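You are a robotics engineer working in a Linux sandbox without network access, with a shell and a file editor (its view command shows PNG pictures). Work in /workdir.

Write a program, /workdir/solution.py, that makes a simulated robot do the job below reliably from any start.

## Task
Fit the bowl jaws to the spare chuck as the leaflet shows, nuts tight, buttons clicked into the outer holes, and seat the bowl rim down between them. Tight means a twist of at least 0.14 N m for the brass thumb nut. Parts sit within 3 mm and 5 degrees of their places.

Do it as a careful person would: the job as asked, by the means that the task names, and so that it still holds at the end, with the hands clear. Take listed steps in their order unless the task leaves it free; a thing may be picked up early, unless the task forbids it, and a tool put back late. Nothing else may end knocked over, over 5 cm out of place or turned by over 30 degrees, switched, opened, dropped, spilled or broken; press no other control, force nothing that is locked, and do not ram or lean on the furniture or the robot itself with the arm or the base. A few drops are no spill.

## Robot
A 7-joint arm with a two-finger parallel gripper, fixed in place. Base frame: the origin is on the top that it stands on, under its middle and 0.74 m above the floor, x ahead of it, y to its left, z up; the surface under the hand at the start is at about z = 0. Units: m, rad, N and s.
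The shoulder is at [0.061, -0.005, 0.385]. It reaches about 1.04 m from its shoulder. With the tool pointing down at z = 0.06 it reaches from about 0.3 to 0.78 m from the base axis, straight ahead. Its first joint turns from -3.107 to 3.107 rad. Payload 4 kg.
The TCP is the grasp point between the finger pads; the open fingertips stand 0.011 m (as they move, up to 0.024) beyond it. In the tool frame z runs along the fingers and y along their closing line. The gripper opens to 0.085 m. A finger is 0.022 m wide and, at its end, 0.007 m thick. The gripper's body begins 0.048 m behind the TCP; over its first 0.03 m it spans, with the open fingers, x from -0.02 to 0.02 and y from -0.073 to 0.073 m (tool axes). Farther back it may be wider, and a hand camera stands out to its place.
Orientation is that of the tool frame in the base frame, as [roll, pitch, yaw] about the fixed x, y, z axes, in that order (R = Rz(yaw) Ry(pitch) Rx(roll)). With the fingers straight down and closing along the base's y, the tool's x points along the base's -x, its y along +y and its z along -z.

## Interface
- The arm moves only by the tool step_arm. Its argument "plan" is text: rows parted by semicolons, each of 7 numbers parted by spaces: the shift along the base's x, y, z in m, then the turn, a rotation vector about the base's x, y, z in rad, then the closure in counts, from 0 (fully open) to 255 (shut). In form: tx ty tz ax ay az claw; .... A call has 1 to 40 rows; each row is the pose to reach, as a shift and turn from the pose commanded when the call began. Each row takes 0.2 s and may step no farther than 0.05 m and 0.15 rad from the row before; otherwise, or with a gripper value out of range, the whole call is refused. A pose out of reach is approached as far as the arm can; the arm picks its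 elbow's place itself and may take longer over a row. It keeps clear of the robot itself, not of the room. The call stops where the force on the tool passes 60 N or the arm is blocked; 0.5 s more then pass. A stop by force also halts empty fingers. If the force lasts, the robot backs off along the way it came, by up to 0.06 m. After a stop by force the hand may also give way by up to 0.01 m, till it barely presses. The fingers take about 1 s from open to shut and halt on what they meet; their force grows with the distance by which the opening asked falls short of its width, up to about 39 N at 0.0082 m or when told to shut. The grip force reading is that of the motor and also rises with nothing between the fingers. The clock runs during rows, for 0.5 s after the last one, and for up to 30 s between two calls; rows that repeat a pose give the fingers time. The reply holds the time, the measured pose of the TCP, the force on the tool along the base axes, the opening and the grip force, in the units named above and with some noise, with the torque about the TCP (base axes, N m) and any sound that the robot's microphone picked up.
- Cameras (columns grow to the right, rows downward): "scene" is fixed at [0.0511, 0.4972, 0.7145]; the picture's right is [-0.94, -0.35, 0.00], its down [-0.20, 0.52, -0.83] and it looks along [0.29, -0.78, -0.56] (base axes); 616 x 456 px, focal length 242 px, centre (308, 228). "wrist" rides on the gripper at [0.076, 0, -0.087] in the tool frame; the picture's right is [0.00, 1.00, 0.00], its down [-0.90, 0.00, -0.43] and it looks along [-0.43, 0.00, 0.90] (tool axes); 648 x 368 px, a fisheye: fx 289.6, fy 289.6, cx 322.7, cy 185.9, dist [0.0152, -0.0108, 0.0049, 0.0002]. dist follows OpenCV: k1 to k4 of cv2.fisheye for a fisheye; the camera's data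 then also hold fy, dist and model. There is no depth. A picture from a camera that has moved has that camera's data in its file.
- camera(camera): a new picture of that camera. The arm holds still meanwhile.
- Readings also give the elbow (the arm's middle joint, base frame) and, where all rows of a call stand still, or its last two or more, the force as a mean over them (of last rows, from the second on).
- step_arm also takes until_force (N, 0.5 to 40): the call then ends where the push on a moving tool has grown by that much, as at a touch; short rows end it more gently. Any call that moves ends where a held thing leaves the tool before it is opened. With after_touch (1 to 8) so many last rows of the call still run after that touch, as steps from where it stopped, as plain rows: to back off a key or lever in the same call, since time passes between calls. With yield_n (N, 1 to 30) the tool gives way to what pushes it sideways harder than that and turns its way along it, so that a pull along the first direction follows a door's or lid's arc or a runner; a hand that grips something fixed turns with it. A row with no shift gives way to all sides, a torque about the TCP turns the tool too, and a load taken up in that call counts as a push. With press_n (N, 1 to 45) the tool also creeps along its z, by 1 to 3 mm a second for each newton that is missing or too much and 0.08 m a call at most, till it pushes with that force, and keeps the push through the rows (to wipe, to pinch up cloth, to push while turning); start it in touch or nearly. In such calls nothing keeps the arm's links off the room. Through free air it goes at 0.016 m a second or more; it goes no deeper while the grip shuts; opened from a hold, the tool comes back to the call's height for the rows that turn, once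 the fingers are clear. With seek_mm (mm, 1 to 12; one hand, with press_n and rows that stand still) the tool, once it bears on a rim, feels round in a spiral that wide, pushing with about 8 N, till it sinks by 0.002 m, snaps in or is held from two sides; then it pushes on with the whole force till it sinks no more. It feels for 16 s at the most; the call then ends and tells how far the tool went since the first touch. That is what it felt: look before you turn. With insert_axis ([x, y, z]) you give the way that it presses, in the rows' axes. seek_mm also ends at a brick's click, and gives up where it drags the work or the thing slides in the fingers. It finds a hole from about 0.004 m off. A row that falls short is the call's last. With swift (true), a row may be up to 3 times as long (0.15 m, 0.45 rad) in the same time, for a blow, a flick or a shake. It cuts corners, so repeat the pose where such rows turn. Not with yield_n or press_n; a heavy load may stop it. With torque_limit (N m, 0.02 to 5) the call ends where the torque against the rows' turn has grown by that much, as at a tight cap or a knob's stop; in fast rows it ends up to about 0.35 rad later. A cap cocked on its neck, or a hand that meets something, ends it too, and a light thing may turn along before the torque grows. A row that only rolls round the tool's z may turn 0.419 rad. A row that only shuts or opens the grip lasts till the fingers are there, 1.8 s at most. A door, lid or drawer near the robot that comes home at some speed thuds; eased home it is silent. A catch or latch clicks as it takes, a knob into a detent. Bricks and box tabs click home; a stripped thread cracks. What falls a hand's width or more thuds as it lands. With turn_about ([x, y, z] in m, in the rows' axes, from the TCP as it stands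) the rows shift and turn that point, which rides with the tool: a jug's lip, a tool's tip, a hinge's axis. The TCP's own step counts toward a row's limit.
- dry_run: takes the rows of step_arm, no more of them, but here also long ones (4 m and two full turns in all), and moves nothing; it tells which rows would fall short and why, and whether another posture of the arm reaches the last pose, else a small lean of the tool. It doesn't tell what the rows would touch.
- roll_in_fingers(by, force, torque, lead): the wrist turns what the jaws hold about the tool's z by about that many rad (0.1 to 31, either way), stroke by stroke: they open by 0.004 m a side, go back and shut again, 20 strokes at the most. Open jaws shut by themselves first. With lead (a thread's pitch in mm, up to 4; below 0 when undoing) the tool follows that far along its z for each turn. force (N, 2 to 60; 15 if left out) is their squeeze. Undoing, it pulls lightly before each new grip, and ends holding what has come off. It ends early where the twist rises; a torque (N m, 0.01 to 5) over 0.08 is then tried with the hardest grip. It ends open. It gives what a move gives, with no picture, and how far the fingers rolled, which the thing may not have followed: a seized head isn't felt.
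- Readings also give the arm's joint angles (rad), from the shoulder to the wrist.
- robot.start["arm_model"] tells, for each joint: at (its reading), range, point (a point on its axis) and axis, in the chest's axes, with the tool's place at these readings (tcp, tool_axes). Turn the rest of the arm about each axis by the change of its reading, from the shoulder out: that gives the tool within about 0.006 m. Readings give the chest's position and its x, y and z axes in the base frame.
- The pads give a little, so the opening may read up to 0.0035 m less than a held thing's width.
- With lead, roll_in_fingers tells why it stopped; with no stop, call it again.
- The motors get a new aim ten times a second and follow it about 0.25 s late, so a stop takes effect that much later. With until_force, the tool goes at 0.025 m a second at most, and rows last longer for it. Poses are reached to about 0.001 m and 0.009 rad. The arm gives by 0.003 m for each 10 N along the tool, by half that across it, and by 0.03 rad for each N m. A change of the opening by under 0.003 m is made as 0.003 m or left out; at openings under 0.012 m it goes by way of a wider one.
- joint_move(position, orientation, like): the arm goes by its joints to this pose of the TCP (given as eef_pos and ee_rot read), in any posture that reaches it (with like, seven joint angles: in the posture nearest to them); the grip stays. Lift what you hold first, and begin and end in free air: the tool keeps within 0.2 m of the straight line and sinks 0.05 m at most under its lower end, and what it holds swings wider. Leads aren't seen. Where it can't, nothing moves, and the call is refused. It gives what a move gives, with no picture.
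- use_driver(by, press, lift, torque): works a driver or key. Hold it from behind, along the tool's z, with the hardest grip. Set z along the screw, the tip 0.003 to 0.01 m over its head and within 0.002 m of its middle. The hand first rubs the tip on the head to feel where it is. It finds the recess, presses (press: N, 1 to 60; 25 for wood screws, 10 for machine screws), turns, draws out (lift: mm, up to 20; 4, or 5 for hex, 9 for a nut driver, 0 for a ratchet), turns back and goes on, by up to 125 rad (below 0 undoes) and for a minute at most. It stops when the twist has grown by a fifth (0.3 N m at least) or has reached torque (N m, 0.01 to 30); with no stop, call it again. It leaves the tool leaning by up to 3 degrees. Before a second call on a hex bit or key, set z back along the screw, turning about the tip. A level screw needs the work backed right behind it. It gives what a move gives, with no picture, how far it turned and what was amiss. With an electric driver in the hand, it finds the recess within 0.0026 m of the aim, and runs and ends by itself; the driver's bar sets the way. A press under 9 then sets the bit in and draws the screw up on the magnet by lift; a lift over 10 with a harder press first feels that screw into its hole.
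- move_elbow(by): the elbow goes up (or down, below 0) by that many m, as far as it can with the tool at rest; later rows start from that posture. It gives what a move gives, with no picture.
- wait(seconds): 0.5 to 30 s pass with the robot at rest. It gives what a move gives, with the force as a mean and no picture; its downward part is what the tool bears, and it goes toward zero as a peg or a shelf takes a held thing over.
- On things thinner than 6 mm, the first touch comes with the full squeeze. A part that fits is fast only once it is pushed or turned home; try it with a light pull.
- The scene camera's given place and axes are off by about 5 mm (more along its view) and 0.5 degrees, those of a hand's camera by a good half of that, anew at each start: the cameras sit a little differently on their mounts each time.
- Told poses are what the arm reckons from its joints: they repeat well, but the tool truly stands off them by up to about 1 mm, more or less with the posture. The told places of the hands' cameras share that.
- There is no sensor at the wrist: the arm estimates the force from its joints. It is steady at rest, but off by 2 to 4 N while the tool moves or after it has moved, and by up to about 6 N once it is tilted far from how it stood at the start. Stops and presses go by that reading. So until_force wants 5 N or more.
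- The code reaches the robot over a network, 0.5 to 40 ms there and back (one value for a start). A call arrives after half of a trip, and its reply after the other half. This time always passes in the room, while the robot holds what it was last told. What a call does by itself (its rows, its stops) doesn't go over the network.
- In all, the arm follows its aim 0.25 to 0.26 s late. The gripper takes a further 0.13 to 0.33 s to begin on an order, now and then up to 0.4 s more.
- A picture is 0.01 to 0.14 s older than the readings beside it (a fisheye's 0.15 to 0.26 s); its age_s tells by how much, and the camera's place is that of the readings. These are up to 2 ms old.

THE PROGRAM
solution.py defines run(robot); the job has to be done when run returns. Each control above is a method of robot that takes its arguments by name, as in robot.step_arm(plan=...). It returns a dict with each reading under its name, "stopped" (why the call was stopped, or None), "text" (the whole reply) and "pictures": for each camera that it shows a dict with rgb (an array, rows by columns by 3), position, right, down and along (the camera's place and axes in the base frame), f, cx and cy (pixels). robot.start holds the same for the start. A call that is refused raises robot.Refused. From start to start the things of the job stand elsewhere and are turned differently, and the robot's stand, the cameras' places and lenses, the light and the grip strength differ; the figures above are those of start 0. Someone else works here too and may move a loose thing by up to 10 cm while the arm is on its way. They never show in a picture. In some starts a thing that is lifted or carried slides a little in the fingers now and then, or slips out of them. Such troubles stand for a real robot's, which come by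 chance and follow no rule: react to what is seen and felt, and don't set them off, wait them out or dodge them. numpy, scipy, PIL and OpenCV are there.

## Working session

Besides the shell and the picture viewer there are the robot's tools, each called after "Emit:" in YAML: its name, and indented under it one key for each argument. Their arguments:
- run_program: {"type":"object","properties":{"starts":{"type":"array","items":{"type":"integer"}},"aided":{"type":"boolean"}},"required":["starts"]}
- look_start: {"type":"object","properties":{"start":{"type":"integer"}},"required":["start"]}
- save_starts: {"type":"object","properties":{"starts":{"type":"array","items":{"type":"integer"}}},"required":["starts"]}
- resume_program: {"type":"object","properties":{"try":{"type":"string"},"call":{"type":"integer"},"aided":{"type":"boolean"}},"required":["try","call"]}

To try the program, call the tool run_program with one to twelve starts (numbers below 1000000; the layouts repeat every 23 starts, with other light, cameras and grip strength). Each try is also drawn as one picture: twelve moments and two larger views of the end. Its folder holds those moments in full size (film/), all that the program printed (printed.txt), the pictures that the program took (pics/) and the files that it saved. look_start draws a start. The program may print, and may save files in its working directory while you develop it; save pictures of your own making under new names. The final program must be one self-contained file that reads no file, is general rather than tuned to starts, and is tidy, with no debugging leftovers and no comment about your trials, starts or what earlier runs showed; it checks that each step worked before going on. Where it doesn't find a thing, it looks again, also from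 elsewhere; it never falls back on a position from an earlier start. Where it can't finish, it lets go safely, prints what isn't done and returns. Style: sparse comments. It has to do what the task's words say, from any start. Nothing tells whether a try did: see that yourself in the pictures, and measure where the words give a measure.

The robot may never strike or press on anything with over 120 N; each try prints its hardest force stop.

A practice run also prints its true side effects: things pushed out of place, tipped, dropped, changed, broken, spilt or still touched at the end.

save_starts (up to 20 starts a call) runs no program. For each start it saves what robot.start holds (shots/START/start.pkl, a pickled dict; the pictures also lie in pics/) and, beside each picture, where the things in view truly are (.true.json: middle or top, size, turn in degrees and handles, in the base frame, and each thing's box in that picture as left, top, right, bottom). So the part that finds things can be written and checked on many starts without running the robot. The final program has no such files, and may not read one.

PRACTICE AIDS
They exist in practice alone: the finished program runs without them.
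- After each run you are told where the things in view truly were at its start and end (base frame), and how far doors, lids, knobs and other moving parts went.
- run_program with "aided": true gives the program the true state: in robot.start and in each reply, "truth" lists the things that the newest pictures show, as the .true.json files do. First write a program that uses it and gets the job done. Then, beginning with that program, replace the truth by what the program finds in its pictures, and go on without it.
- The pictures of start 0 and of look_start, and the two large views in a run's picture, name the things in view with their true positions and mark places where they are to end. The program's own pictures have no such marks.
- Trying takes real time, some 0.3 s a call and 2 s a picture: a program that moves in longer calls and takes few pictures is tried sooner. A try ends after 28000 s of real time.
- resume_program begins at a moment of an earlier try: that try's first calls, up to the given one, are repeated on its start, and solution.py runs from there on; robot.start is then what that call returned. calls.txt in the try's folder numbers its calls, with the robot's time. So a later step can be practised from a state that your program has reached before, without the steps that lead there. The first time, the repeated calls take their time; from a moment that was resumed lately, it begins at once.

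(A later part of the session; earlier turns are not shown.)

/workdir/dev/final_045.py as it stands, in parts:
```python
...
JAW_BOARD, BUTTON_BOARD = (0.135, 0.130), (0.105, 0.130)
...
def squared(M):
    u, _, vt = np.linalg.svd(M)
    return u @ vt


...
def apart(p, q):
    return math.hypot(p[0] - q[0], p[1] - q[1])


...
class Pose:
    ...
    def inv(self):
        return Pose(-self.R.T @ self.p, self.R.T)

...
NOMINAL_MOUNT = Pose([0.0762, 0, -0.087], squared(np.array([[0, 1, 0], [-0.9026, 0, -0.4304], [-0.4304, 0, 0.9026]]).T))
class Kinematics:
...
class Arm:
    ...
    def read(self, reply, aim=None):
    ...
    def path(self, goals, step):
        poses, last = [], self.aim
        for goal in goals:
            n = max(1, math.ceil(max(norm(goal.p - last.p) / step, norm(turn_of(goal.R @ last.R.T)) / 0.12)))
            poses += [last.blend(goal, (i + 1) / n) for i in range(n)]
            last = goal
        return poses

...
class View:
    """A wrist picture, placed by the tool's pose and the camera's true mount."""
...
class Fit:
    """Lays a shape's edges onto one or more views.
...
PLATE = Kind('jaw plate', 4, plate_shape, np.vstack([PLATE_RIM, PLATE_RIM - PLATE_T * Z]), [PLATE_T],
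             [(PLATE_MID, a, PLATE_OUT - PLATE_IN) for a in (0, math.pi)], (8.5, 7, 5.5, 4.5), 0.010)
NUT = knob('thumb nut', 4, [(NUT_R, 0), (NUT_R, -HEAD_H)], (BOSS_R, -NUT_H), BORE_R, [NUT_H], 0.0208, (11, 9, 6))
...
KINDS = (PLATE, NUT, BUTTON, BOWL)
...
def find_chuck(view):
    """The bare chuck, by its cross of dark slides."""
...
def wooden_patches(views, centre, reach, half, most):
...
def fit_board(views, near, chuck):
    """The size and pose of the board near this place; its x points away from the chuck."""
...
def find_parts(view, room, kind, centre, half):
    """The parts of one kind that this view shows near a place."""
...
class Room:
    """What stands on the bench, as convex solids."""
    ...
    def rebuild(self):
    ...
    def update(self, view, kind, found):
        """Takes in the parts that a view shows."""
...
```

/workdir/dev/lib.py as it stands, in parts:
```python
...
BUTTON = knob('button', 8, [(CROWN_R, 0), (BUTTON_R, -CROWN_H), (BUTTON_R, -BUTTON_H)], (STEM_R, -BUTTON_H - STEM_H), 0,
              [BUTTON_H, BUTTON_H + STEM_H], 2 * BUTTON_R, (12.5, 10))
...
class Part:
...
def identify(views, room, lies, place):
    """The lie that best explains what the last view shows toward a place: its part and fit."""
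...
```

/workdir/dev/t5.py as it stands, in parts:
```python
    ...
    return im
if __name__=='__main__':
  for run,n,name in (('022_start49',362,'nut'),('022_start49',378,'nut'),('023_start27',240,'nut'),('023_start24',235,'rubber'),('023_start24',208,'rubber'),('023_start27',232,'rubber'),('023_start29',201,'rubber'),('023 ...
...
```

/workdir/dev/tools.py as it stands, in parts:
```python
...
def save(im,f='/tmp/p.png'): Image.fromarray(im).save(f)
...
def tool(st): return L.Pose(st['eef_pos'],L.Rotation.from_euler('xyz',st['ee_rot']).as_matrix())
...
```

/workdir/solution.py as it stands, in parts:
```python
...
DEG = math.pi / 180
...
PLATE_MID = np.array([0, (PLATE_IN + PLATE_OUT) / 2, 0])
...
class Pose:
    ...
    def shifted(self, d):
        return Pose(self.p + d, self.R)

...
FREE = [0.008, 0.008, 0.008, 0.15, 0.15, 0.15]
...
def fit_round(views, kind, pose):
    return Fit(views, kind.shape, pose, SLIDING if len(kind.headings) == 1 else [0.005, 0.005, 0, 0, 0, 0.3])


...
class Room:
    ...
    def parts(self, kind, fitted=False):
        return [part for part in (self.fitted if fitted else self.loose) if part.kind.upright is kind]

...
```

```bash
cd /workdir; sed -n 200,382p solution.py; sed -n 725,797p solution.py; cat runs/045_start197/pics/294_wrist.json; ls runs/045_start197/pics | grep png | sort -n | head -14 | tr '\n' ' '
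```

```text
class Arm:
    """Moves the robot, and keeps its readings and the pose that it was last sent to."""

    def __init__(self, robot):
        self.robot = robot
        self.kin = Kinematics(robot.start)
        self.mount = NOMINAL_MOUNT
        self.claw = self.clicks = 0
        self.read(robot.start)

    def read(self, reply, aim=None):
        self.pose = Pose(reply['eef_pos'], Rotation.from_euler('xyz', reply['ee_rot']).as_matrix())
        self.q = np.array(reply['joint angles'], float)
        self.gap = reply['finger_gap']
        self.force = np.array(reply['contact_force'], float)
        self.stopped = reply['stopped']
        self.clicks += 'snap' in reply['text']
        self.aim = aim if aim is not None and not self.stopped else self.pose
        if norm(self.aim.p - self.pose.p) > 2 * MM + 0.8 * MM * norm(self.force):
            self.aim = self.pose

    def send(self, poses, **options):
        rows = (np.r_[p.p - self.aim.p, turn_of(p.R @ self.aim.R.T)] for p in poses)
        plan = '; '.join(' '.join('%.5f' % v for v in row) + ' %d' % self.claw for row in rows)
        self.read(self.robot.step_arm(plan=plan, **options), None if 'press_n' in options else poses[-1])

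    def path(self, goals, step):
        poses, last = [], self.aim
        for goal in goals:
            n = max(1, math.ceil(max(norm(goal.p - last.p) / step, norm(turn_of(goal.R @ last.R.T)) / 0.12)))
            poses += [last.blend(goal, (i + 1) / n) for i in range(n)]
            last = goal
        return poses

    def move(self, *goals, step=0.03, rest=1, **options):
        """Straight lines through the goals. Tells whether the arm got there unstopped."""
        poses = self.path(goals, step) + [goals[-1]] * rest
        for i in range(0, len(poses), 40):
            self.send(poses[i:i + 40], **options)
            if self.stopped:
                return False
        return True

    def shift(self, d, **options):
        return self.move(self.aim.shifted(d), **options)

    def settle(self, goal):
        """Makes up for a miss that is larger than the joints' smallest steps."""
        for _ in range(2):
            miss = goal.p - self.pose.p
            if norm(miss) > 0.75 * MM and not self.stopped:
                self.shift(0.7 * miss)

    def swing(self, goal, q=None, halvings=2):
        """A move by the joints, which also sets the elbow upright. Tells whether the robot took it."""
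        q = self.kin.posture(goal) if q is None else q
        rpy = Rotation.from_matrix(goal.R).as_euler('xyz')
        try:
            self.read(self.robot.joint_move(position=goal.p.tolist(), orientation=rpy.tolist(), like=q.tolist()), goal)
            return True
        except self.robot.Refused:
            half = (self.q + q) / 2
            if not halvings or not self.swing(self.kin.forward(half)[0], half, halvings - 1):
                return False
            return bool(self.stopped) or self.swing(goal, q, halvings - 1)

    def grip(self, gap):
        self.claw = int(np.clip(round(255 * (1 - gap / FULL_GAP)), 0, 255))
        self.send([self.aim] * 3)

    def screw(self, by, torque):
        """Screws what is between the fingers down, or up if `by` is below 0. Tells whether the torque was reached."""
        self.read(self.robot.roll_in_fingers(by=by, lead=math.copysign(1.0, by), torque=torque))
        self.claw = round(255 * (1 - self.gap / FULL_GAP))
        return 'twist' in (self.stopped or '')

    def pause(self, seconds=0.5):
        self.read(self.robot.wait(seconds=seconds), self.aim)

    def look(self):
        picture = self.robot.camera(camera='wrist')['pictures']['wrist']
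        return View(picture, self.pose, self.mount, self.gap)


LIGHTER, DARKER = 1, -1


class View:
    """A wrist picture, placed by the tool's pose and the camera's true mount."""

    def __init__(self, picture, tool, mount, gap):
        self.rgb = np.ascontiguousarray(picture['rgb'][..., :3], np.uint8)
        self.light = ((self.rgb / 255.0) ** 2.2).astype(np.float32)
        self.f = picture['f']
        self.centre = np.array([picture['cx'], picture['cy']])
        self.k = picture['dist']
        self.size = np.array(self.rgb.shape[1::-1])
        self.tool, self.eye, self.gap = tool, tool @ mount, gap
        self.clear = self.unhidden()

    def unhidden(self):
        """The pixels that show the room: neither the fingers nor the lens's rim."""
        hidden = np.zeros(self.rgb.shape[:2], np.uint8)
        h, t = self.gap / 2, tip_length(self.gap)
        pad = [(h, t), (h + 0.008, t), (h + 0.014, t - 0.02), (h + 0.014, t - 0.04), (h, t - 0.04)]
        links = [(h + 0.004, t - 0.04), (h + 0.03, t - 0.037), (max(h + 0.036, 0.055), t - 0.06),
                 (0.07, -0.085), (0.004, -0.085), (0.004, -0.07)]
        for side in (-1, 1):
            for width, outline in ((0.0115, pad), (0.02, links)):
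                corners = [[x, side * y, z] for x in (-width, 0, width) for y, z in outline]
                cv2.fillConvexPoly(hidden, cv2.convexHull(self.project(self.tool(corners)).round().astype(np.int32)), 1)
        hidden = cv2.dilate(hidden, np.ones((5, 5), np.uint8))
        v, u = np.indices(hidden.shape)
        clear = (hidden == 0) & (np.hypot(u - self.centre[0], v - self.centre[1]) < 1.08 * self.f)
        clear[:3] = clear[-22:] = clear[:, :3] = clear[:, -3:] = False
        return clear

    def blank(self, corners):
        """Leaves out what lies within the outline of these corners."""
        corners = np.vstack([np.linspace(a, b, 8) for a, b in itertools.combinations(corners, 2)])
        corners = corners[unit(corners - self.eye.p) @ self.eye.R[:, 2] > 0.1]
        if len(corners) > 2:
            mask = np.zeros(self.clear.shape, np.uint8)
            cv2.fillConvexPoly(mask, cv2.convexHull(self.project(corners).round().astype(np.int32)), 1)
            self.clear &= mask == 0

    def stretch(self, angle):
        a = angle * angle
        return 1 + a * (self.k[0] + a * (self.k[1] + a * (self.k[2] + a * self.k[3])))

    def project(self, points):
        q = (np.asarray(points, float) - self.eye.p) @ self.eye.R
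        r = np.maximum(np.hypot(q[..., 0], q[..., 1]), 1e-12)
        angle = np.minimum(np.arctan2(r, q[..., 2]), 1.6)
        return self.centre + q[..., :2] * (self.f * angle * self.stretch(angle) / r)[..., None]

    def rays(self, uv):
        xy = (np.asarray(uv, float) - self.centre) / self.f
        r = np.maximum(np.linalg.norm(xy, axis=-1, keepdims=True), 1e-12)
        angle = r
        for _ in range(5):
            angle = r / self.stretch(angle)
        return np.concatenate([xy * np.sin(angle) / r, np.cos(angle)], -1) @ self.eye.R.T

    def on_level(self, uv, z):
        d = self.rays(uv)
        return self.eye.p + d * ((z - self.eye.p[2]) / np.minimum(d[..., 2:], -1e-3))

    def sees(self, uv):
        at = np.clip(np.round(uv).astype(int), 0, self.size - 1)
        return self.clear[at[..., 1], at[..., 0]]

    def sample(self, image, uv):
        uv = uv.astype(np.float32)
        return cv2.remap(image, uv[..., 0], uv[..., 1], cv2.INTER_LINEAR, borderMode=cv2.BORDER_REPLICATE)

    def edges(self, points, outward, along, polarity, reach):
        """The picture's edge next to each model point: its place, normal and strength.

        Polarity tells how the outside differs: LIGHTER, DARKER or, if 0, in any way."""
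        uv = self.project(points)
        tangent = unit(self.project(points + 1e-4 * along) - uv)
        normal = tangent[:, ::-1] * [-1, 1]
        normal *= np.where(np.sum((self.project(points + 1e-4 * outward) - uv) * normal, 1) < 0, -1, 1)[:, None]
        s = np.arange(-reach - 3, reach + 3.01, 0.25)
        across = uv[:, None] + normal[:, None] * s[:, None]
        profile = sum(self.sample(self.light, across + k * tangent[:, None]) for k in (-0.8, 0, 0.8)) / 3
        slope = gaussian_filter1d(profile, 2.5, axis=1, order=1, mode='nearest') * 4
        level = gaussian_filter1d(profile.mean(2), 8, axis=1, mode='nearest')
        sign = polarity[:, None]
        change = np.where(sign == 0, np.linalg.norm(slope, axis=2) / 1.7, sign * slope.mean(2))
        strength = change / np.sqrt(level + 0.01) * 115
        peak = (change >= np.roll(change, 1, 1)) & (change > np.roll(change, -1, 1)) & (np.abs(s) <= reach)
        score = np.where(peak, strength * np.exp(-0.5 * (s / reach) ** 2), 0)
        row, i = np.arange(len(uv)), np.clip(score.argmax(1), 1, len(s) - 2)
        a, b, c = change[row, i - 1], change[row, i], change[row, i + 1]
        offset = s[i] + 0.25 * np.clip(0.5 * (a - c) / np.minimum(a - 2 * b + c, -1e-9), -1, 1)
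        weight = np.where(score[row, i] > 2.0, np.minimum(strength[row, i] / 12, 1), 0)
        return offset, normal, weight, self.sees(uv) & self.sees(uv + normal * offset[:, None])




def dark_spots(view, centre, half, z):
    plan = Plan([view], centre, half, 0.8 * MM, z)
    shade = np.where(plan.seen, plan.shade, -6).astype(np.float32)
    shade = cv2.GaussianBlur(shade, (0, 0), 1.0)
    depth = cv2.morphologyEx(shade, cv2.MORPH_BLACKHAT, cv2.getStructuringElement(cv2.MORPH_ELLIPSE, (17, 17)))
    depth = np.minimum(depth, 1.5)
    score = cv2.GaussianBlur(depth, (0, 0), 2.5) - cv2.GaussianBlur(depth, (0, 0), 5)
    return np.array([plan.places[c] for c in plan.peaks(score * plan.seen, 0.07, 3 * MM, 250)]).reshape(-1, 3)


def hole_patterns(spots):
    """Sets of spots that lie as a plate's holes do, in any oblique view. The best come first."""
    xy, found = spots[:, :2], []
    weights = np.c_[HOLES[:, :2], np.ones(6)] @ np.linalg.inv(np.c_[HOLES[[0, 4, 5], :2], np.ones(3)])
    unskew = np.linalg.inv(HOLES[4:, :2] - HOLES[0, :2])
    for i, stud in enumerate(xy):
        near = np.nonzero(np.linalg.norm(xy - stud, axis=1) < 0.056)[0]
        if len(near) < 5:
            continue
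        pairs = np.array([p for p in itertools.permutations(near, 2) if i not in p])
        trios = np.concatenate([np.tile(stud, (len(pairs), 1, 1)), xy[pairs]], 1)
        skew = unskew @ (trios[:, 1:] - stud)
        scale = np.linalg.svd(skew, compute_uv=False)
        sane = (np.linalg.det(skew) > 0) & (scale[:, 1] > 0.4) & (scale[:, 0] > 0.75) & (scale[:, 0] < 1.5)
        gaps = np.linalg.norm((weights @ trios[sane])[:, :, None] - xy[near], axis=3)
        for gap in gaps:
            hit = gap.min(1) < 2.6 * MM
            if hit.sum() >= 5:
                found.append((np.minimum(gap.min(1), 4 * MM).sum(), near[gap.argmin(1)], hit))
    return [(index, hit) for _, index, hit in sorted(found, key=lambda f: f[0])]


def plate_poses(view, places, hit):
    """The poses of a plate whose holes are seen toward these places."""
    rays = unit(places[hit] - view.eye.p)
    ahead = unit(rays.mean(0))
    frame = Pose(view.eye.p, np.array([unit(cross(Y, ahead)), cross(ahead, unit(cross(Y, ahead))), ahead]).T)
    local = rays @ frame.R
    _, turns, shifts, _ = cv2.solvePnPGeneric(HOLES[hit], local[:, :2] / local[:, 2:], np.eye(3), None,
                                              flags=cv2.SOLVEPNP_IPPE)
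    return [frame @ Pose(t.ravel(), turn(r)) for r, t in zip(turns, shifts) if np.all(np.isfinite(r))]


def laid_flat(view, plate, z):
    middle = view.on_level(view.project(plate(PLATE_MID)), z)
    tips = view.on_level(view.project(plate(PLATE_CORNERS[[0, 3]])), z)
    R = yawed(heading(tips[1] - tips[0]))
    return Pose(middle - R @ PLATE_MID, R)


def find_plates(view, centre, half, z):
    """The poses of the plates that this view shows at about this height, flat or leaning."""
    spots = dark_spots(view, centre, half, z)
    found, used = [], set()
    for index, hit in hole_patterns(spots)[:40]:
        if used & set(index[hit]):
            continue
        poses = plate_poses(view, spots[index], hit)
        tries = [Fit([view], plate_shape, p, [0.01, 0.01, 0.01, 0.2, 0.2, 0.2], (3, 3, 2, 1.5, 1.5))
                 for p in poses if p.R[2, 2] > 0.5 and abs(p(PLATE_MID)[2] - z) < 0.05]
        fit = max(tries, key=lambda f: f.match, default=None)
        if fit and fit.holds(0.7, 130):
            found.append(fit.pose)
            used |= set(index[hit])
    return found


def on_deck(plate, fitted):
    """Tells whether a plate is seen level with fitted ones that it overlaps: their holes have been taken for its."""
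    middle = plate(PLATE_MID)
    return plate.tilt < 6 * DEG and abs(middle[2] - DECK_Z) < 5 * MM and near_any(middle, fitted, 0.05)
{"position": [0.7871, -0.1526, 0.2068], "right": [0.497, -0.8677, 0.0015], "down": [-0.7831, -0.4477, 0.4317], "along": [-0.374, -0.2158, -0.902], "f": 289.6, "cx": 322.7, "cy": 185.9, "fy": 289.6, "dist": [0.0152, -0.0108, 0.0049, 0.0002], "model": "fisheye", "age_s": 0.194}000_scene.png 000_wrist.png 002_wrist.png 007_wrist.png 010_wrist.png 014_wrist.png 018_wrist.png 022_wrist.png 026_wrist.png 030_wrist.png 034_wrist.png 038_wrist.png 042_wrist.png 046_wrist.png 
```

```bash
cd /workdir/dev; cat > r1.py <<'E'
import sys, json, glob, os, pickle
import numpy as np
from PIL import Image
exec(open('/workdir/dev/final_045.py').read()) if len(sys.argv) < 3 else exec(open(sys.argv[2]).read())
np.set_printoptions(precision=4, suppress=True, linewidth=200)
def load(run, n, mount, gap=0.085):
    base = '/workdir/runs/%s/pics/%03d_wrist' % (run, n)
    j = json.load(open(base + '.json')); j['rgb'] = np.array(Image.open(base + '.png').convert('RGB'))
    cam = Pose(j['position'], squared(np.array([j['right'], j['down'], j['along']]).T))
    return View(j, cam @ NOMINAL_MOUNT.inv(), mount, gap)
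def numbers(run):
    return sorted(int(os.path.basename(f).split('_')[0]) for f in glob.glob('/workdir/runs/%s/pics/*wrist.png' % run))
def setup(run):
    ns = numbers(run)
    st = pickle.load(open(sorted(glob.glob('/workdir/runs/043*/start.pkl'))[0], 'rb'))
    room = Room(Kinematics(st))
    views = [load(run, n, NOMINAL_MOUNT) for n in ns[2:8]]
    chuck = find_chuck(views[1]) or find_chuck(views[0])
    fit = Fit(views[1:], chuck_shape, chuck, [0.01, 0.01, 0, 0, 0, 0.1], (10, 8, 6, 4, 2.5, 1.5, 1.5), mount=NOMINAL_MOUNT)
    mount, room.chuck = fit.mount, fit.pose
    views[0].eye = views[0].tool @ mount
    patches = wooden_patches(views, room.chuck.p, 0.38, BUTTON_BOARD, 3)
    room.rebuild()
    for patch, n in zip(patches, ns[8:10]):
        v = load(run, n, mount)
        b = fit_board([v], patch.p, room.chuck)
        room.boards.setdefault(*b); room.rebuild()
        for kind in KINDS:
            room.update(v, kind, find_parts(v, room, kind, patch.p, 0.25))
    print('cal', fit.match, [(p.kind.name, p.middle) for p in room.loose if p.kind.upright in (PLATE, NUT)])
    return room, mount, ns
if __name__ == '__main__':
    run = sys.argv[1]
    room, mount, ns = setup(run)
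    board = room.boards[JAW_BOARD].p
    for n in ns[10:]:
        if n > 500: break
        v = load(run, n, mount, 0.055)
        if apart(v.tool.p, board) > 0.3 or apart(v.tool.p, room.chuck.p) < 0.09: continue
        room.loose = []
        out = []
        for kind in (PLATE, NUT):
            out += [(p.kind.name[:3] + str(p.kind.upright.lies.index(p.kind)), (p.middle * 1000).round().tolist()) for p in find_parts(v, room, kind, board, 0.2)]
        print(n, (v.tool.p * 1000).round(), out)
E
python3 r1.py 045_start197
```

```text
cal 0.8974984746796827 [('jaw plate', array([ 0.7513, -0.3558,  0.028 ])), ('jaw plate', array([ 0.7023, -0.4762,  0.028 ])), ('thumb nut', array([ 0.7218, -0.1888,  0.032 ])), ('thumb nut', array([ 0.7402, -0.2292,  0.032 ])), ('thumb nut', array([ 0.8245, -0.3135,  0.032 ])), ('thumb nut', array([ 0.7817, -0.2711,  0.032 ]))]
38 [ 649. -303.  210.] [('jaw0', [752.0, -355.0, 28.0]), ('jaw0', [656.0, -259.0, 29.0]), ('jaw0', [702.0, -476.0, 28.0]), ('thu0', [721.0, -191.0, 32.0]), ('thu0', [739.0, -229.0, 32.0]), ('thu0', [824.0, -314.0, 32.0]), ('thu0', [782.0, -271.0, 32.0])]
42 [ 774. -367.  150.] [('jaw0', [752.0, -355.0, 30.0]), ('jaw0', [702.0, -476.0, 28.0]), ('thu0', [824.0, -314.0, 32.0])]
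46 [ 710. -187.  150.] [('jaw0', [702.0, -477.0, 28.0]), ('jaw0', [751.0, -356.0, 28.0]), ('thu0', [721.0, -191.0, 32.0]), ('thu0', [739.0, -229.0, 32.0]), ('thu0', [781.0, -271.0, 32.0]), ('thu0', [824.0, -314.0, 32.0])]
50 [ 525. -239.  150.] [('jaw0', [584.0, -330.0, 28.0]), ('jaw0', [655.0, -259.0, 28.0]), ('thu0', [721.0, -192.0, 32.0]), ('thu1', [735.0, -231.0, 39.0])]
55 [ 584. -330.  113.] [('jaw0', [656.0, -259.0, 28.0]), ('thu0', [721.0, -191.0, 32.0]), ('thu0', [783.0, -272.0, 32.0]), ('thu0', [740.0, -230.0, 32.0])]
63 [ 547. -309.  210.] [('jaw0', [584.0, -330.0, 32.0]), ('jaw0', [655.0, -260.0, 28.0]), ('thu0', [721.0, -192.0, 32.0]), ('thu0', [781.0, -272.0, 32.0]), ('thu0', [739.0, -230.0, 32.0])]
69 [ 656. -260.  114.] [('jaw0', [584.0, -330.0, 28.0]), ('jaw0', [656.0, -260.0, 30.0]), ('thu0', [739.0, -229.0, 32.0]), ('thu0', [782.0, -272.0, 32.0]), ('thu0', [721.0, -191.0, 32.0])]
72 [ 655. -259.   69.] [('jaw0', [656.0, -259.0, 29.0]), ('thu0', [739.0, -229.0, 32.0]), ('thu0', [782.0, -272.0, 32.0]), ('thu0', [721.0, -190.0, 32.0])]
102 [ 584. -330.  114.] [('thu0', [721.0, -191.0, 32.0]), ('thu0', [739.0, -229.0, 32.0]), ('thu2', [785.0, -269.0, 32.0])]
110 [ 546. -309.  210.] [('jaw0', [584.0, -330.0, 28.0]), ('thu0', [721.0, -192.0, 32.0]), ('thu0', [739.0, -230.0, 32.0]), ('thu0', [781.0, -272.0, 32.0])]
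115 [ 751. -356.  115.] [('jaw0', [752.0, -355.0, 31.0]), ('jaw0', [702.0, -476.0, 28.0]), ('thu0', [824.0, -314.0, 32.0])]
119 [ 752. -355.   73.] [('jaw0', [702.0, -476.0, 28.0]), ('jaw0', [752.0, -355.0, 30.0]), ('thu0', [824.0, -314.0, 32.0])]
147 [ 584. -329.  114.] [('jaw0', [585.0, -329.0, 28.0]), ('thu0', [721.0, -191.0, 32.0]), ('thu0', [739.0, -229.0, 32.0]), ('thu1', [781.0, -272.0, 39.0])]
150 [ 585. -330.   69.] [('jaw0', [585.0, -330.0, 28.0]), ('thu0', [721.0, -191.0, 32.0]), ('thu0', [782.0, -271.0, 32.0])]
178 [ 693. -434.  148.] [('jaw0', [702.0, -475.0, 28.0])]
181 [ 694. -433.   94.] [('jaw0', [703.0, -476.0, 28.0])]
202 [ 599. -331.  113.] [('jaw0', [598.0, -331.0, 28.0])]
206 [ 598. -330.   69.] [('jaw0', [598.0, -331.0, 28.0])]
235 [ 739. -229.  120.] [('thu0', [781.0, -272.0, 32.0]), ('thu0', [739.0, -229.0, 32.0]), ('thu0', [720.0, -191.0, 32.0])]
238 [ 739. -229.   75.] [('thu0', [781.0, -272.0, 32.0]), ('thu0', [739.0, -229.0, 32.0]), ('thu0', [721.0, -191.0, 32.0])]
294 [ 721. -191.  120.] [('thu0', [781.0, -272.0, 32.0]), ('thu0', [824.0, -315.0, 32.0])]
302 [ 679. -181.  210.] [('thu0', [721.0, -191.0, 32.0]), ('thu1', [500.0, -124.0, 35.0]), ('thu0', [824.0, -315.0, 32.0]), ('thu0', [782.0, -271.0, 32.0])]
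306 [ 781. -271.  121.] [('thu0', [824.0, -314.0, 32.0])]
313 [ 741. -258.  209.] [('thu0', [824.0, -313.0, 32.0]), ('thu0', [782.0, -271.0, 32.0])]
318 [ 821. -313.  123.] [('thu0', [824.0, -314.0, 32.0])]
321 [ 822. -313.   77.] [('thu0', [824.0, -314.0, 32.0]), ('thu0', [781.0, -271.0, 32.0])]
378 [ 721. -191.  120.] [('thu0', [781.0, -272.0, 32.0])]
385 [ 678. -181.  210.] [('thu1', [500.0, -124.0, 35.0]), ('thu0', [721.0, -191.0, 32.0]), ('thu0', [782.0, -271.0, 32.0])]
390 [ 781. -271.  122.] [('thu0', [781.0, -272.0, 32.0])]
393 [ 780. -271.   76.] [('thu0', [781.0, -271.0, 32.0])]
447 [ 721. -190.  120.] []
454 [ 679. -181.  210.] [('thu0', [721.0, -191.0, 32.0]), ('thu1', [511.0, -124.0, 35.0])]
458 [ 720. -191.  120.] []
465 [ 678. -181.  210.] [('thu1', [500.0, -128.0, 35.0]), ('thu0', [721.0, -191.0, 32.0])]
470 [ 721. -191.  121.] []
477 [ 678. -181.  210.] [('thu1', [500.0, -124.0, 35.0]), ('thu0', [721.0, -191.0, 32.0])]
481 [ 720. -191.  120.] [('thu0', [720.0, -191.0, 32.0])]
484 [ 720. -191.   75.] [('thu0', [720.0, -191.0, 32.0])]
```

```bash
cd /workdir; python3 - <<'E'
from PIL import Image, ImageDraw
ns=[55,102,294,306,447,470]
W,H=648,368
im=Image.new('RGB',(W*2,H*3))
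for i,n in enumerate(ns):
    p=Image.open(f'runs/045_start197/pics/{n:03d}_wrist.png').convert('RGB')
    ImageDraw.Draw(p).text((5,5),str(n),fill=(0,0,255))
    im.paste(p,((i%2)*W,(i//2)*H))
im.save('/tmp/m197.png')
E
```

```text
(no output)
```

View /tmp/m197.png

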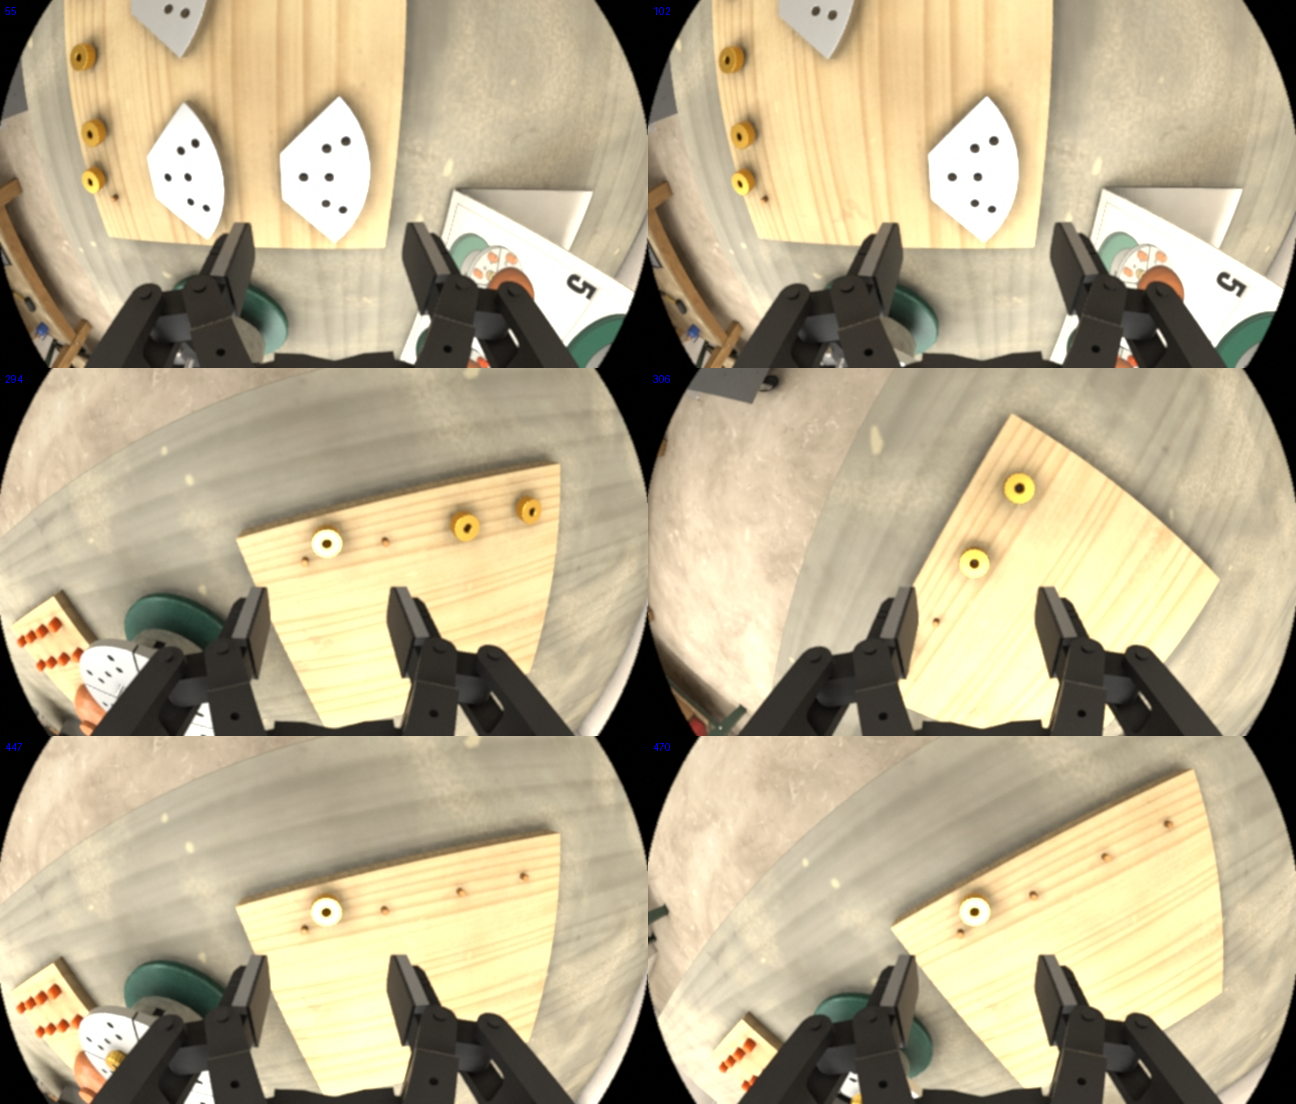

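```bash
cd /workdir/dev; cat > r2.py <<'E'
import sys
sys.argv=['x']
src=open('/workdir/dev/r1.py').read().split("if __name__")[0]
exec(src)
run='045_start197'
room,mount,ns=setup(run)
rng=np.random.default_rng(0)
for n,p in [(294,(.721,-.191)),(306,(.7815,-.2713)),(378,(.721,-.191)),(447,(.721,-.191)),(458,(.721,-.191)),(470,(.721,-.191)),(481,(.7205,-.191)),(484,(.7205,-.191)),(390,(.7815,-.2713))]:
    v=load(run,n,mount,0.055)
    f=fit_round([v],NUT,Pose([*p,0.032]))
    null=[fit_round([v],NUT,Pose(np.array([*p,0.032])+[*rng.uniform(-.06,.06,2),0])) for _ in range(60)]
    null=[x.match for x in null if x.count>45 and all(apart(x.pose.p,q.middle)>0.012 for q in room.parts(NUT))]
    peg=fit_round([v],NUT,Pose([.739,-.229,.032]))
    print(n,round(f.match,2),f.count,f.pose.p,'null max',round(max(null),2),'empty peg',round(peg.match,2))
v=load(run,50,mount,0.085)
pl=[p for p in find_parts(v,room,PLATE,room.boards[JAW_BOARD].p,0.2) if apart(p.middle,np.array([.584,-.33,0]))<0.01][0]
for n in (55,102,147,150):
    v=load(run,n,mount,0.055)
    f=Fit([v],plate_shape,pl.pose,FREE,(3,2,1.5,1.5))
    null=[Fit([v],plate_shape,pl.pose.shifted([*rng.uniform(-.04,.04,2),0]),FREE,(3,2,1.5,1.5)) for _ in range(60)]
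    null=[x.match for x in null if x.count>130 and apart(x.pose(PLATE_MID),pl.middle)>0.004]
    print(n,round(f.match,2),f.count,f.pose(PLATE_MID),round(f.pose.tilt/DEG,1),'null max',round(max(null),2))
E
python3 r2.py; sed -n 458,505p ../solution.py; sed -n 540,590p ../solution.py
```

```text
cal 0.8974984746796827 [('jaw plate', array([ 0.7513, -0.3558,  0.028 ])), ('jaw plate', array([ 0.7023, -0.4762,  0.028 ])), ('thumb nut', array([ 0.7218, -0.1888,  0.032 ])), ('thumb nut', array([ 0.7402, -0.2292,  0.032 ])), ('thumb nut', array([ 0.8245, -0.3135,  0.032 ])), ('thumb nut', array([ 0.7817, -0.2711,  0.032 ]))]
294 0.55 92 [ 0.7203 -0.1913  0.032 ] null max 0.37 empty peg 0.2
306 0.45 92 [ 0.7811 -0.2717  0.032 ] null max 0.39 empty peg 0.21
378 0.57 92 [ 0.7203 -0.1912  0.032 ] null max 0.33 empty peg 0.2
447 0.54 92 [ 0.7212 -0.1906  0.032 ] null max 0.33 empty peg 0.21
458 0.52 92 [ 0.7198 -0.1907  0.032 ] null max 0.36 empty peg 0.22
470 0.55 92 [ 0.7207 -0.191   0.032 ] null max 0.35 empty peg 0.23
481 0.74 92 [ 0.7202 -0.191   0.032 ] null max 0.33 empty peg 0.25
484 0.65 92 [ 0.7199 -0.1909  0.032 ] null max 0.29 empty peg 0.14
390 0.66 92 [ 0.7815 -0.2716  0.032 ] null max 0.34 empty peg 0.23
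55 0.68 201 [ 0.5854 -0.3302  0.0306] 0.9 null max 0.29
102 0.64 200 [ 0.5853 -0.3303  0.0311] 1.1 null max 0.27
147 0.77 202 [ 0.585  -0.3299  0.0297] 0.4 null max 0.3
150 0.9 202 [ 0.585  -0.3299  0.0285] 0.9 null max 0.29
    return rows


class Fit:
    """Lays a shape's edges onto one or more views.

    `loose` gives the spread allowed to the shape's shift and turn in the frame `axes` (0 holds it).
    With `mount` the camera's place on the hand is fitted too."""

    def __init__(self, views, shape, pose, loose, reaches=(6, 4, 2.5, 1.5, 1.5), axes=None, mount=None):
        self.pose, self.mount = pose, mount
        axes = np.eye(3) if axes is None else axes
        spread = np.r_[loose, [0.006] * 3 + [0.008] * 3 if mount else [0] * 6]
        free = spread > 0
        total = np.zeros(free.sum())
        for reach in reaches:
            found = [self.observe(view, shape, reach, axes) for view in views]
            J, offset, weight = (np.concatenate(x) for x in zip(*found))
            J, prior = J[:, free], (0.5 / spread[free]) ** 2
            step = np.zeros(free.sum())
            for scale in reach * np.array([1, 0.7, 0.5, 0.35, 0.25, 0.25, 0.25]):
                w = weight / (1 + ((J @ step - offset) / max(scale, 0.35)) ** 2) ** 2
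                step = np.linalg.solve(J.T @ (J * w[:, None]) + np.diag(prior), J.T @ (w * offset) - prior * total)
            total += step
            full = np.zeros(12)
            full[free] = step
            self.pose = Pose(self.pose.p + axes @ full[:3], turn(axes @ full[3:6]) @ self.pose.R)
            if mount:
                self.mount = self.mount @ Pose(full[6:9], turn(full[9:]))
                for view in views:
                    view.eye = view.tool @ self.mount
        self.count = len(offset)
        self.match = float(np.sum((np.abs(J @ step - offset) < 0.7) & (weight > 0))) / max(self.count, 1)

    def observe(self, view, shape, reach, axes):
        rows = placed(shape, self.pose, view.eye.p)
        points = rows[:, :3]
        offset, normal, weight, seen = view.edges(points, rows[:, 3:6], rows[:, 6:9], rows[:, 9], reach)
        uv = view.project(points)
        slope = np.stack([np.sum((view.project(points + 1e-5 * e) - uv) * normal, 1) / 1e-5 for e in np.eye(3)], 1)
        J = np.c_[slope @ axes, cross(points - self.pose.p, slope) @ axes,
                  -slope @ view.eye.R, -cross(points - view.eye.p, slope) @ view.eye.R]
        return J[seen], offset[seen], weight[seen]

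    def holds(self, match, count):
        return self.match >= match and self.count >= count


def plate_shape(eye):
    return np.vstack([PLATE_HOLES, PLATE_EDGE[~facing(PLATE_EDGE, eye)]])


def deck_shape(eye):
    """What stays to be seen of a plate on the chuck."""
    return np.vstack([PLATE_HOLES[40:], PLATE_EDGE[64:][~facing(PLATE_EDGE[64:], eye)]])


def chuck_shape(eye, slides=range(4)):
    parts = [outline(SLIDE_EDGES[k], eye, SLIDE_Z - FACE_Z) for k in slides]
    return np.vstack([ring(FACE_Z * Z, 0.0119, 40, LIGHTER)] + parts)


def turned_outline(profile, eye, n):
    """The silhouette of a convex turned body with these (radius, height) rings."""
    points = np.vstack([r * CIRCLE + z * Z for r, z in profile])
    ahead = unit(points.mean(0) - eye)
    u = unit(cross(ahead, X + 0.3 * Y))
    flat = (points - eye) @ np.c_[u, cross(ahead, u)] / ((points - eye) @ ahead)[:, None]
    hull = cv2.convexHull(flat.astype(np.float32), returnPoints=False)[:, 0]
    hull = np.r_[hull, hull[0]]
    run = np.r_[0, np.cumsum(np.linalg.norm(np.diff(flat[hull], axis=0), axis=1))]
    at = np.arange(n) / n * run[-1]
    places = np.stack([np.interp(at, run, points[hull, k]) for k in range(3)], 1)
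    along = unit(np.roll(places, -1, 0) - np.roll(places, 1, 0))
    outward = unit(cross(along, places - eye))
    outward *= np.sign(np.sum(outward * (places - points.mean(0)), 1))[:, None]
    return np.c_[places, outward, along, np.zeros(n)]


def knob_shape(head, stub, bore, eye):
    """The edges of a turned head with a stub under it, from any side."""
    radius, face = head[0] if eye[2] > 0 else head[-1]
    rim = ring(face * Z, radius, 26, 0)
    rows = [turned_outline(head, eye, 60), rim[facing(rim, eye)]]
    if bore and abs(unit(eye)[2]) > 0.3:
        rows.append(ring((0 if eye[2] > 0 else stub[1]) * Z, bore, 20, 0))
    if unit(eye)[2] < 0.35:
        radius, under = head[-1]
        edge = turned_outline([(stub[0], under), stub], eye, 30)
        ray = eye - edge[:, :3]
        crossing = edge[:, :3] + ray * np.maximum((under - edge[:, 2:3]) / ray[:, 2:], 0)
        rows.append(edge[(ray[:, 2] < 0) | (np.linalg.norm(crossing[:, :2], axis=1) > radius)])
    return np.vstack(rows)


def bowl_shape(eye):
    return np.vstack([ring(0, FOOT_R, 40, 0), turned_outline(BOWL_PROFILE, eye, 90)])
```

```bash
cd /workdir/dev; cat > r3.py <<'E'
import sys
sys.argv=['x']
exec(open('/workdir/dev/r1.py').read().split("if __name__")[0])
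nm=lambda p:(p.kind.name[:3]+str(p.kind.upright.lies.index(p.kind)),(p.middle*1000).round(1).tolist())
run='045_start197'
room,mount,ns=setup(run)
for n,p in [(294,(.721,-.191)),(306,(.7815,-.2713)),(378,(.721,-.191)),(447,(.721,-.191)),(458,(.721,-.191)),(470,(.721,-.191)),(484,(.7205,-.191))]:
    v=load(run,n,mount,0.055)
    part,fit=identify([v],room,NUT.lies,Part(NUT,Pose([*p,0.032])).centre)
    print(n,nm(part),round(fit.match,2))
run='045_start199'
room,mount,ns=setup(run)
print([nm(p) for p in room.parts(BUTTON)])
b=room.boards[BUTTON_BOARD].p
first=list(room.loose)
for n in (683,686,730,733,766,769,780,784,788,799,803,806):
    v=load(run,n,mount,0.055)
    room.loose=[]
    ps=find_parts(v,room,BUTTON,b,0.2)
    print(n,(v.tool.p*1000).round(),round(v.tool.tilt/DEG),[nm(p) for p in ps])
for a,c in ((766,769),(784,788),(803,806)):
    vs=[load(run,n,mount,0.055) for n in (a,c)]
    room.loose=[]
    p=find_parts(vs[1],room,BUTTON,b,0.2)[0]
    part,fit=identify(vs,room,BUTTON.lies,p.centre)
    print(a,c,nm(part),round(fit.match,2),fit.count)
E
python3 r3.py; grep -n "step_arm\|joint_move\|camera" ../runs/045_start199/calls.txt | sed -n '600,603p' >/dev/null
```

```text
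cal 0.8974984746796827 [('jaw plate', array([ 0.7513, -0.3558,  0.028 ])), ('jaw plate', array([ 0.7023, -0.4762,  0.028 ])), ('thumb nut', array([ 0.7218, -0.1888,  0.032 ])), ('thumb nut', array([ 0.7402, -0.2292,  0.032 ])), ('thumb nut', array([ 0.8245, -0.3135,  0.032 ])), ('thumb nut', array([ 0.7817, -0.2711,  0.032 ]))]
294 ('thu0', [720.3, -191.3, 32.0]) 0.55
306 ('thu0', [781.1, -271.7, 32.0]) 0.46
378 ('thu0', [720.3, -191.2, 32.0]) 0.57
447 ('thu0', [721.2, -190.6, 32.0]) 0.54
458 ('thu0', [719.8, -190.7, 32.0]) 0.52
470 ('thu0', [720.7, -191.0, 32.0]) 0.58
484 ('thu0', [719.9, -190.9, 32.0]) 0.65
cal 0.9326805385556916 [('jaw plate', array([ 0.5852, -0.26  ,  0.028 ])), ('jaw plate', array([ 0.7006, -0.4467,  0.0259])), ('jaw plate', array([ 0.6558, -0.1891,  0.028 ])), ('jaw plate', array([ 0.7523, -0.2853,  0.028 ])), ('thumb nut', array([ 0.697, -0.117,  0.032])), ('thumb nut', array([ 0.7611, -0.1614,  0.0388])), ('thumb nut', array([ 0.8111, -0.2331,  0.032 ])), ('thumb nut', array([ 0.782 , -0.2009,  0.032 ]))]
[('but1', [392.0, -267.9, 16.0]), ('but0', [354.7, 210.2, 34.0]), ('but0', [454.0, 97.5, 34.0]), ('but0', [414.0, 64.9, 43.0]), ('but0', [387.6, 172.9, 34.0]), ('but0', [420.6, 135.2, 34.0]), ('but0', [317.1, 177.4, 34.0]), ('but0', [383.1, 102.2, 34.0])]
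683 [350. 140. 121.] 180 [('but0', [349.4, 140.3, 34.0]), ('but0', [316.5, 177.9, 34.0]), ('but0', [354.1, 210.9, 34.0])]
686 [349. 140.  76.] 180 [('but0', [348.9, 140.3, 34.0]), ('but0', [316.0, 178.0, 34.0]), ('but0', [353.7, 211.0, 34.0])]
730 [316. 178. 121.] 180 [('but0', [316.5, 178.1, 34.0]), ('but1', [351.9, 211.8, 34.0])]
733 [317. 178.  76.] 180 [('but0', [316.3, 177.8, 34.0]), ('but2', [354.1, 211.6, 43.0])]
766 [311. 218. 168.] 161 [('but0', [352.4, 208.8, 43.0])]
769 [346. 165. 114.] 162 [('but0', [354.8, 213.2, 43.0])]
780 [310. 219. 214.] 161 [('but0', [354.5, 208.3, 34.0])]
784 [308. 216. 158.] 162 [('but0', [353.6, 209.0, 34.0])]
788 [346. 165. 104.] 162 [('but1', [351.5, 211.9, 34.0])]
799 [308. 219. 214.] 162 [('but1', [353.5, 208.7, 34.0])]
803 [352. 209. 121.] 180 [('but0', [353.5, 211.0, 34.0])]
806 [354. 211.  76.] 180 [('but0', [353.2, 211.3, 34.0])]
766 769 ('but0', [352.3, 212.1, 34.0]) 0.44 120
784 788 ('but0', [352.2, 212.2, 43.0]) 0.47 120
803 806 ('but0', [353.3, 211.1, 34.0]) 0.97 144
```

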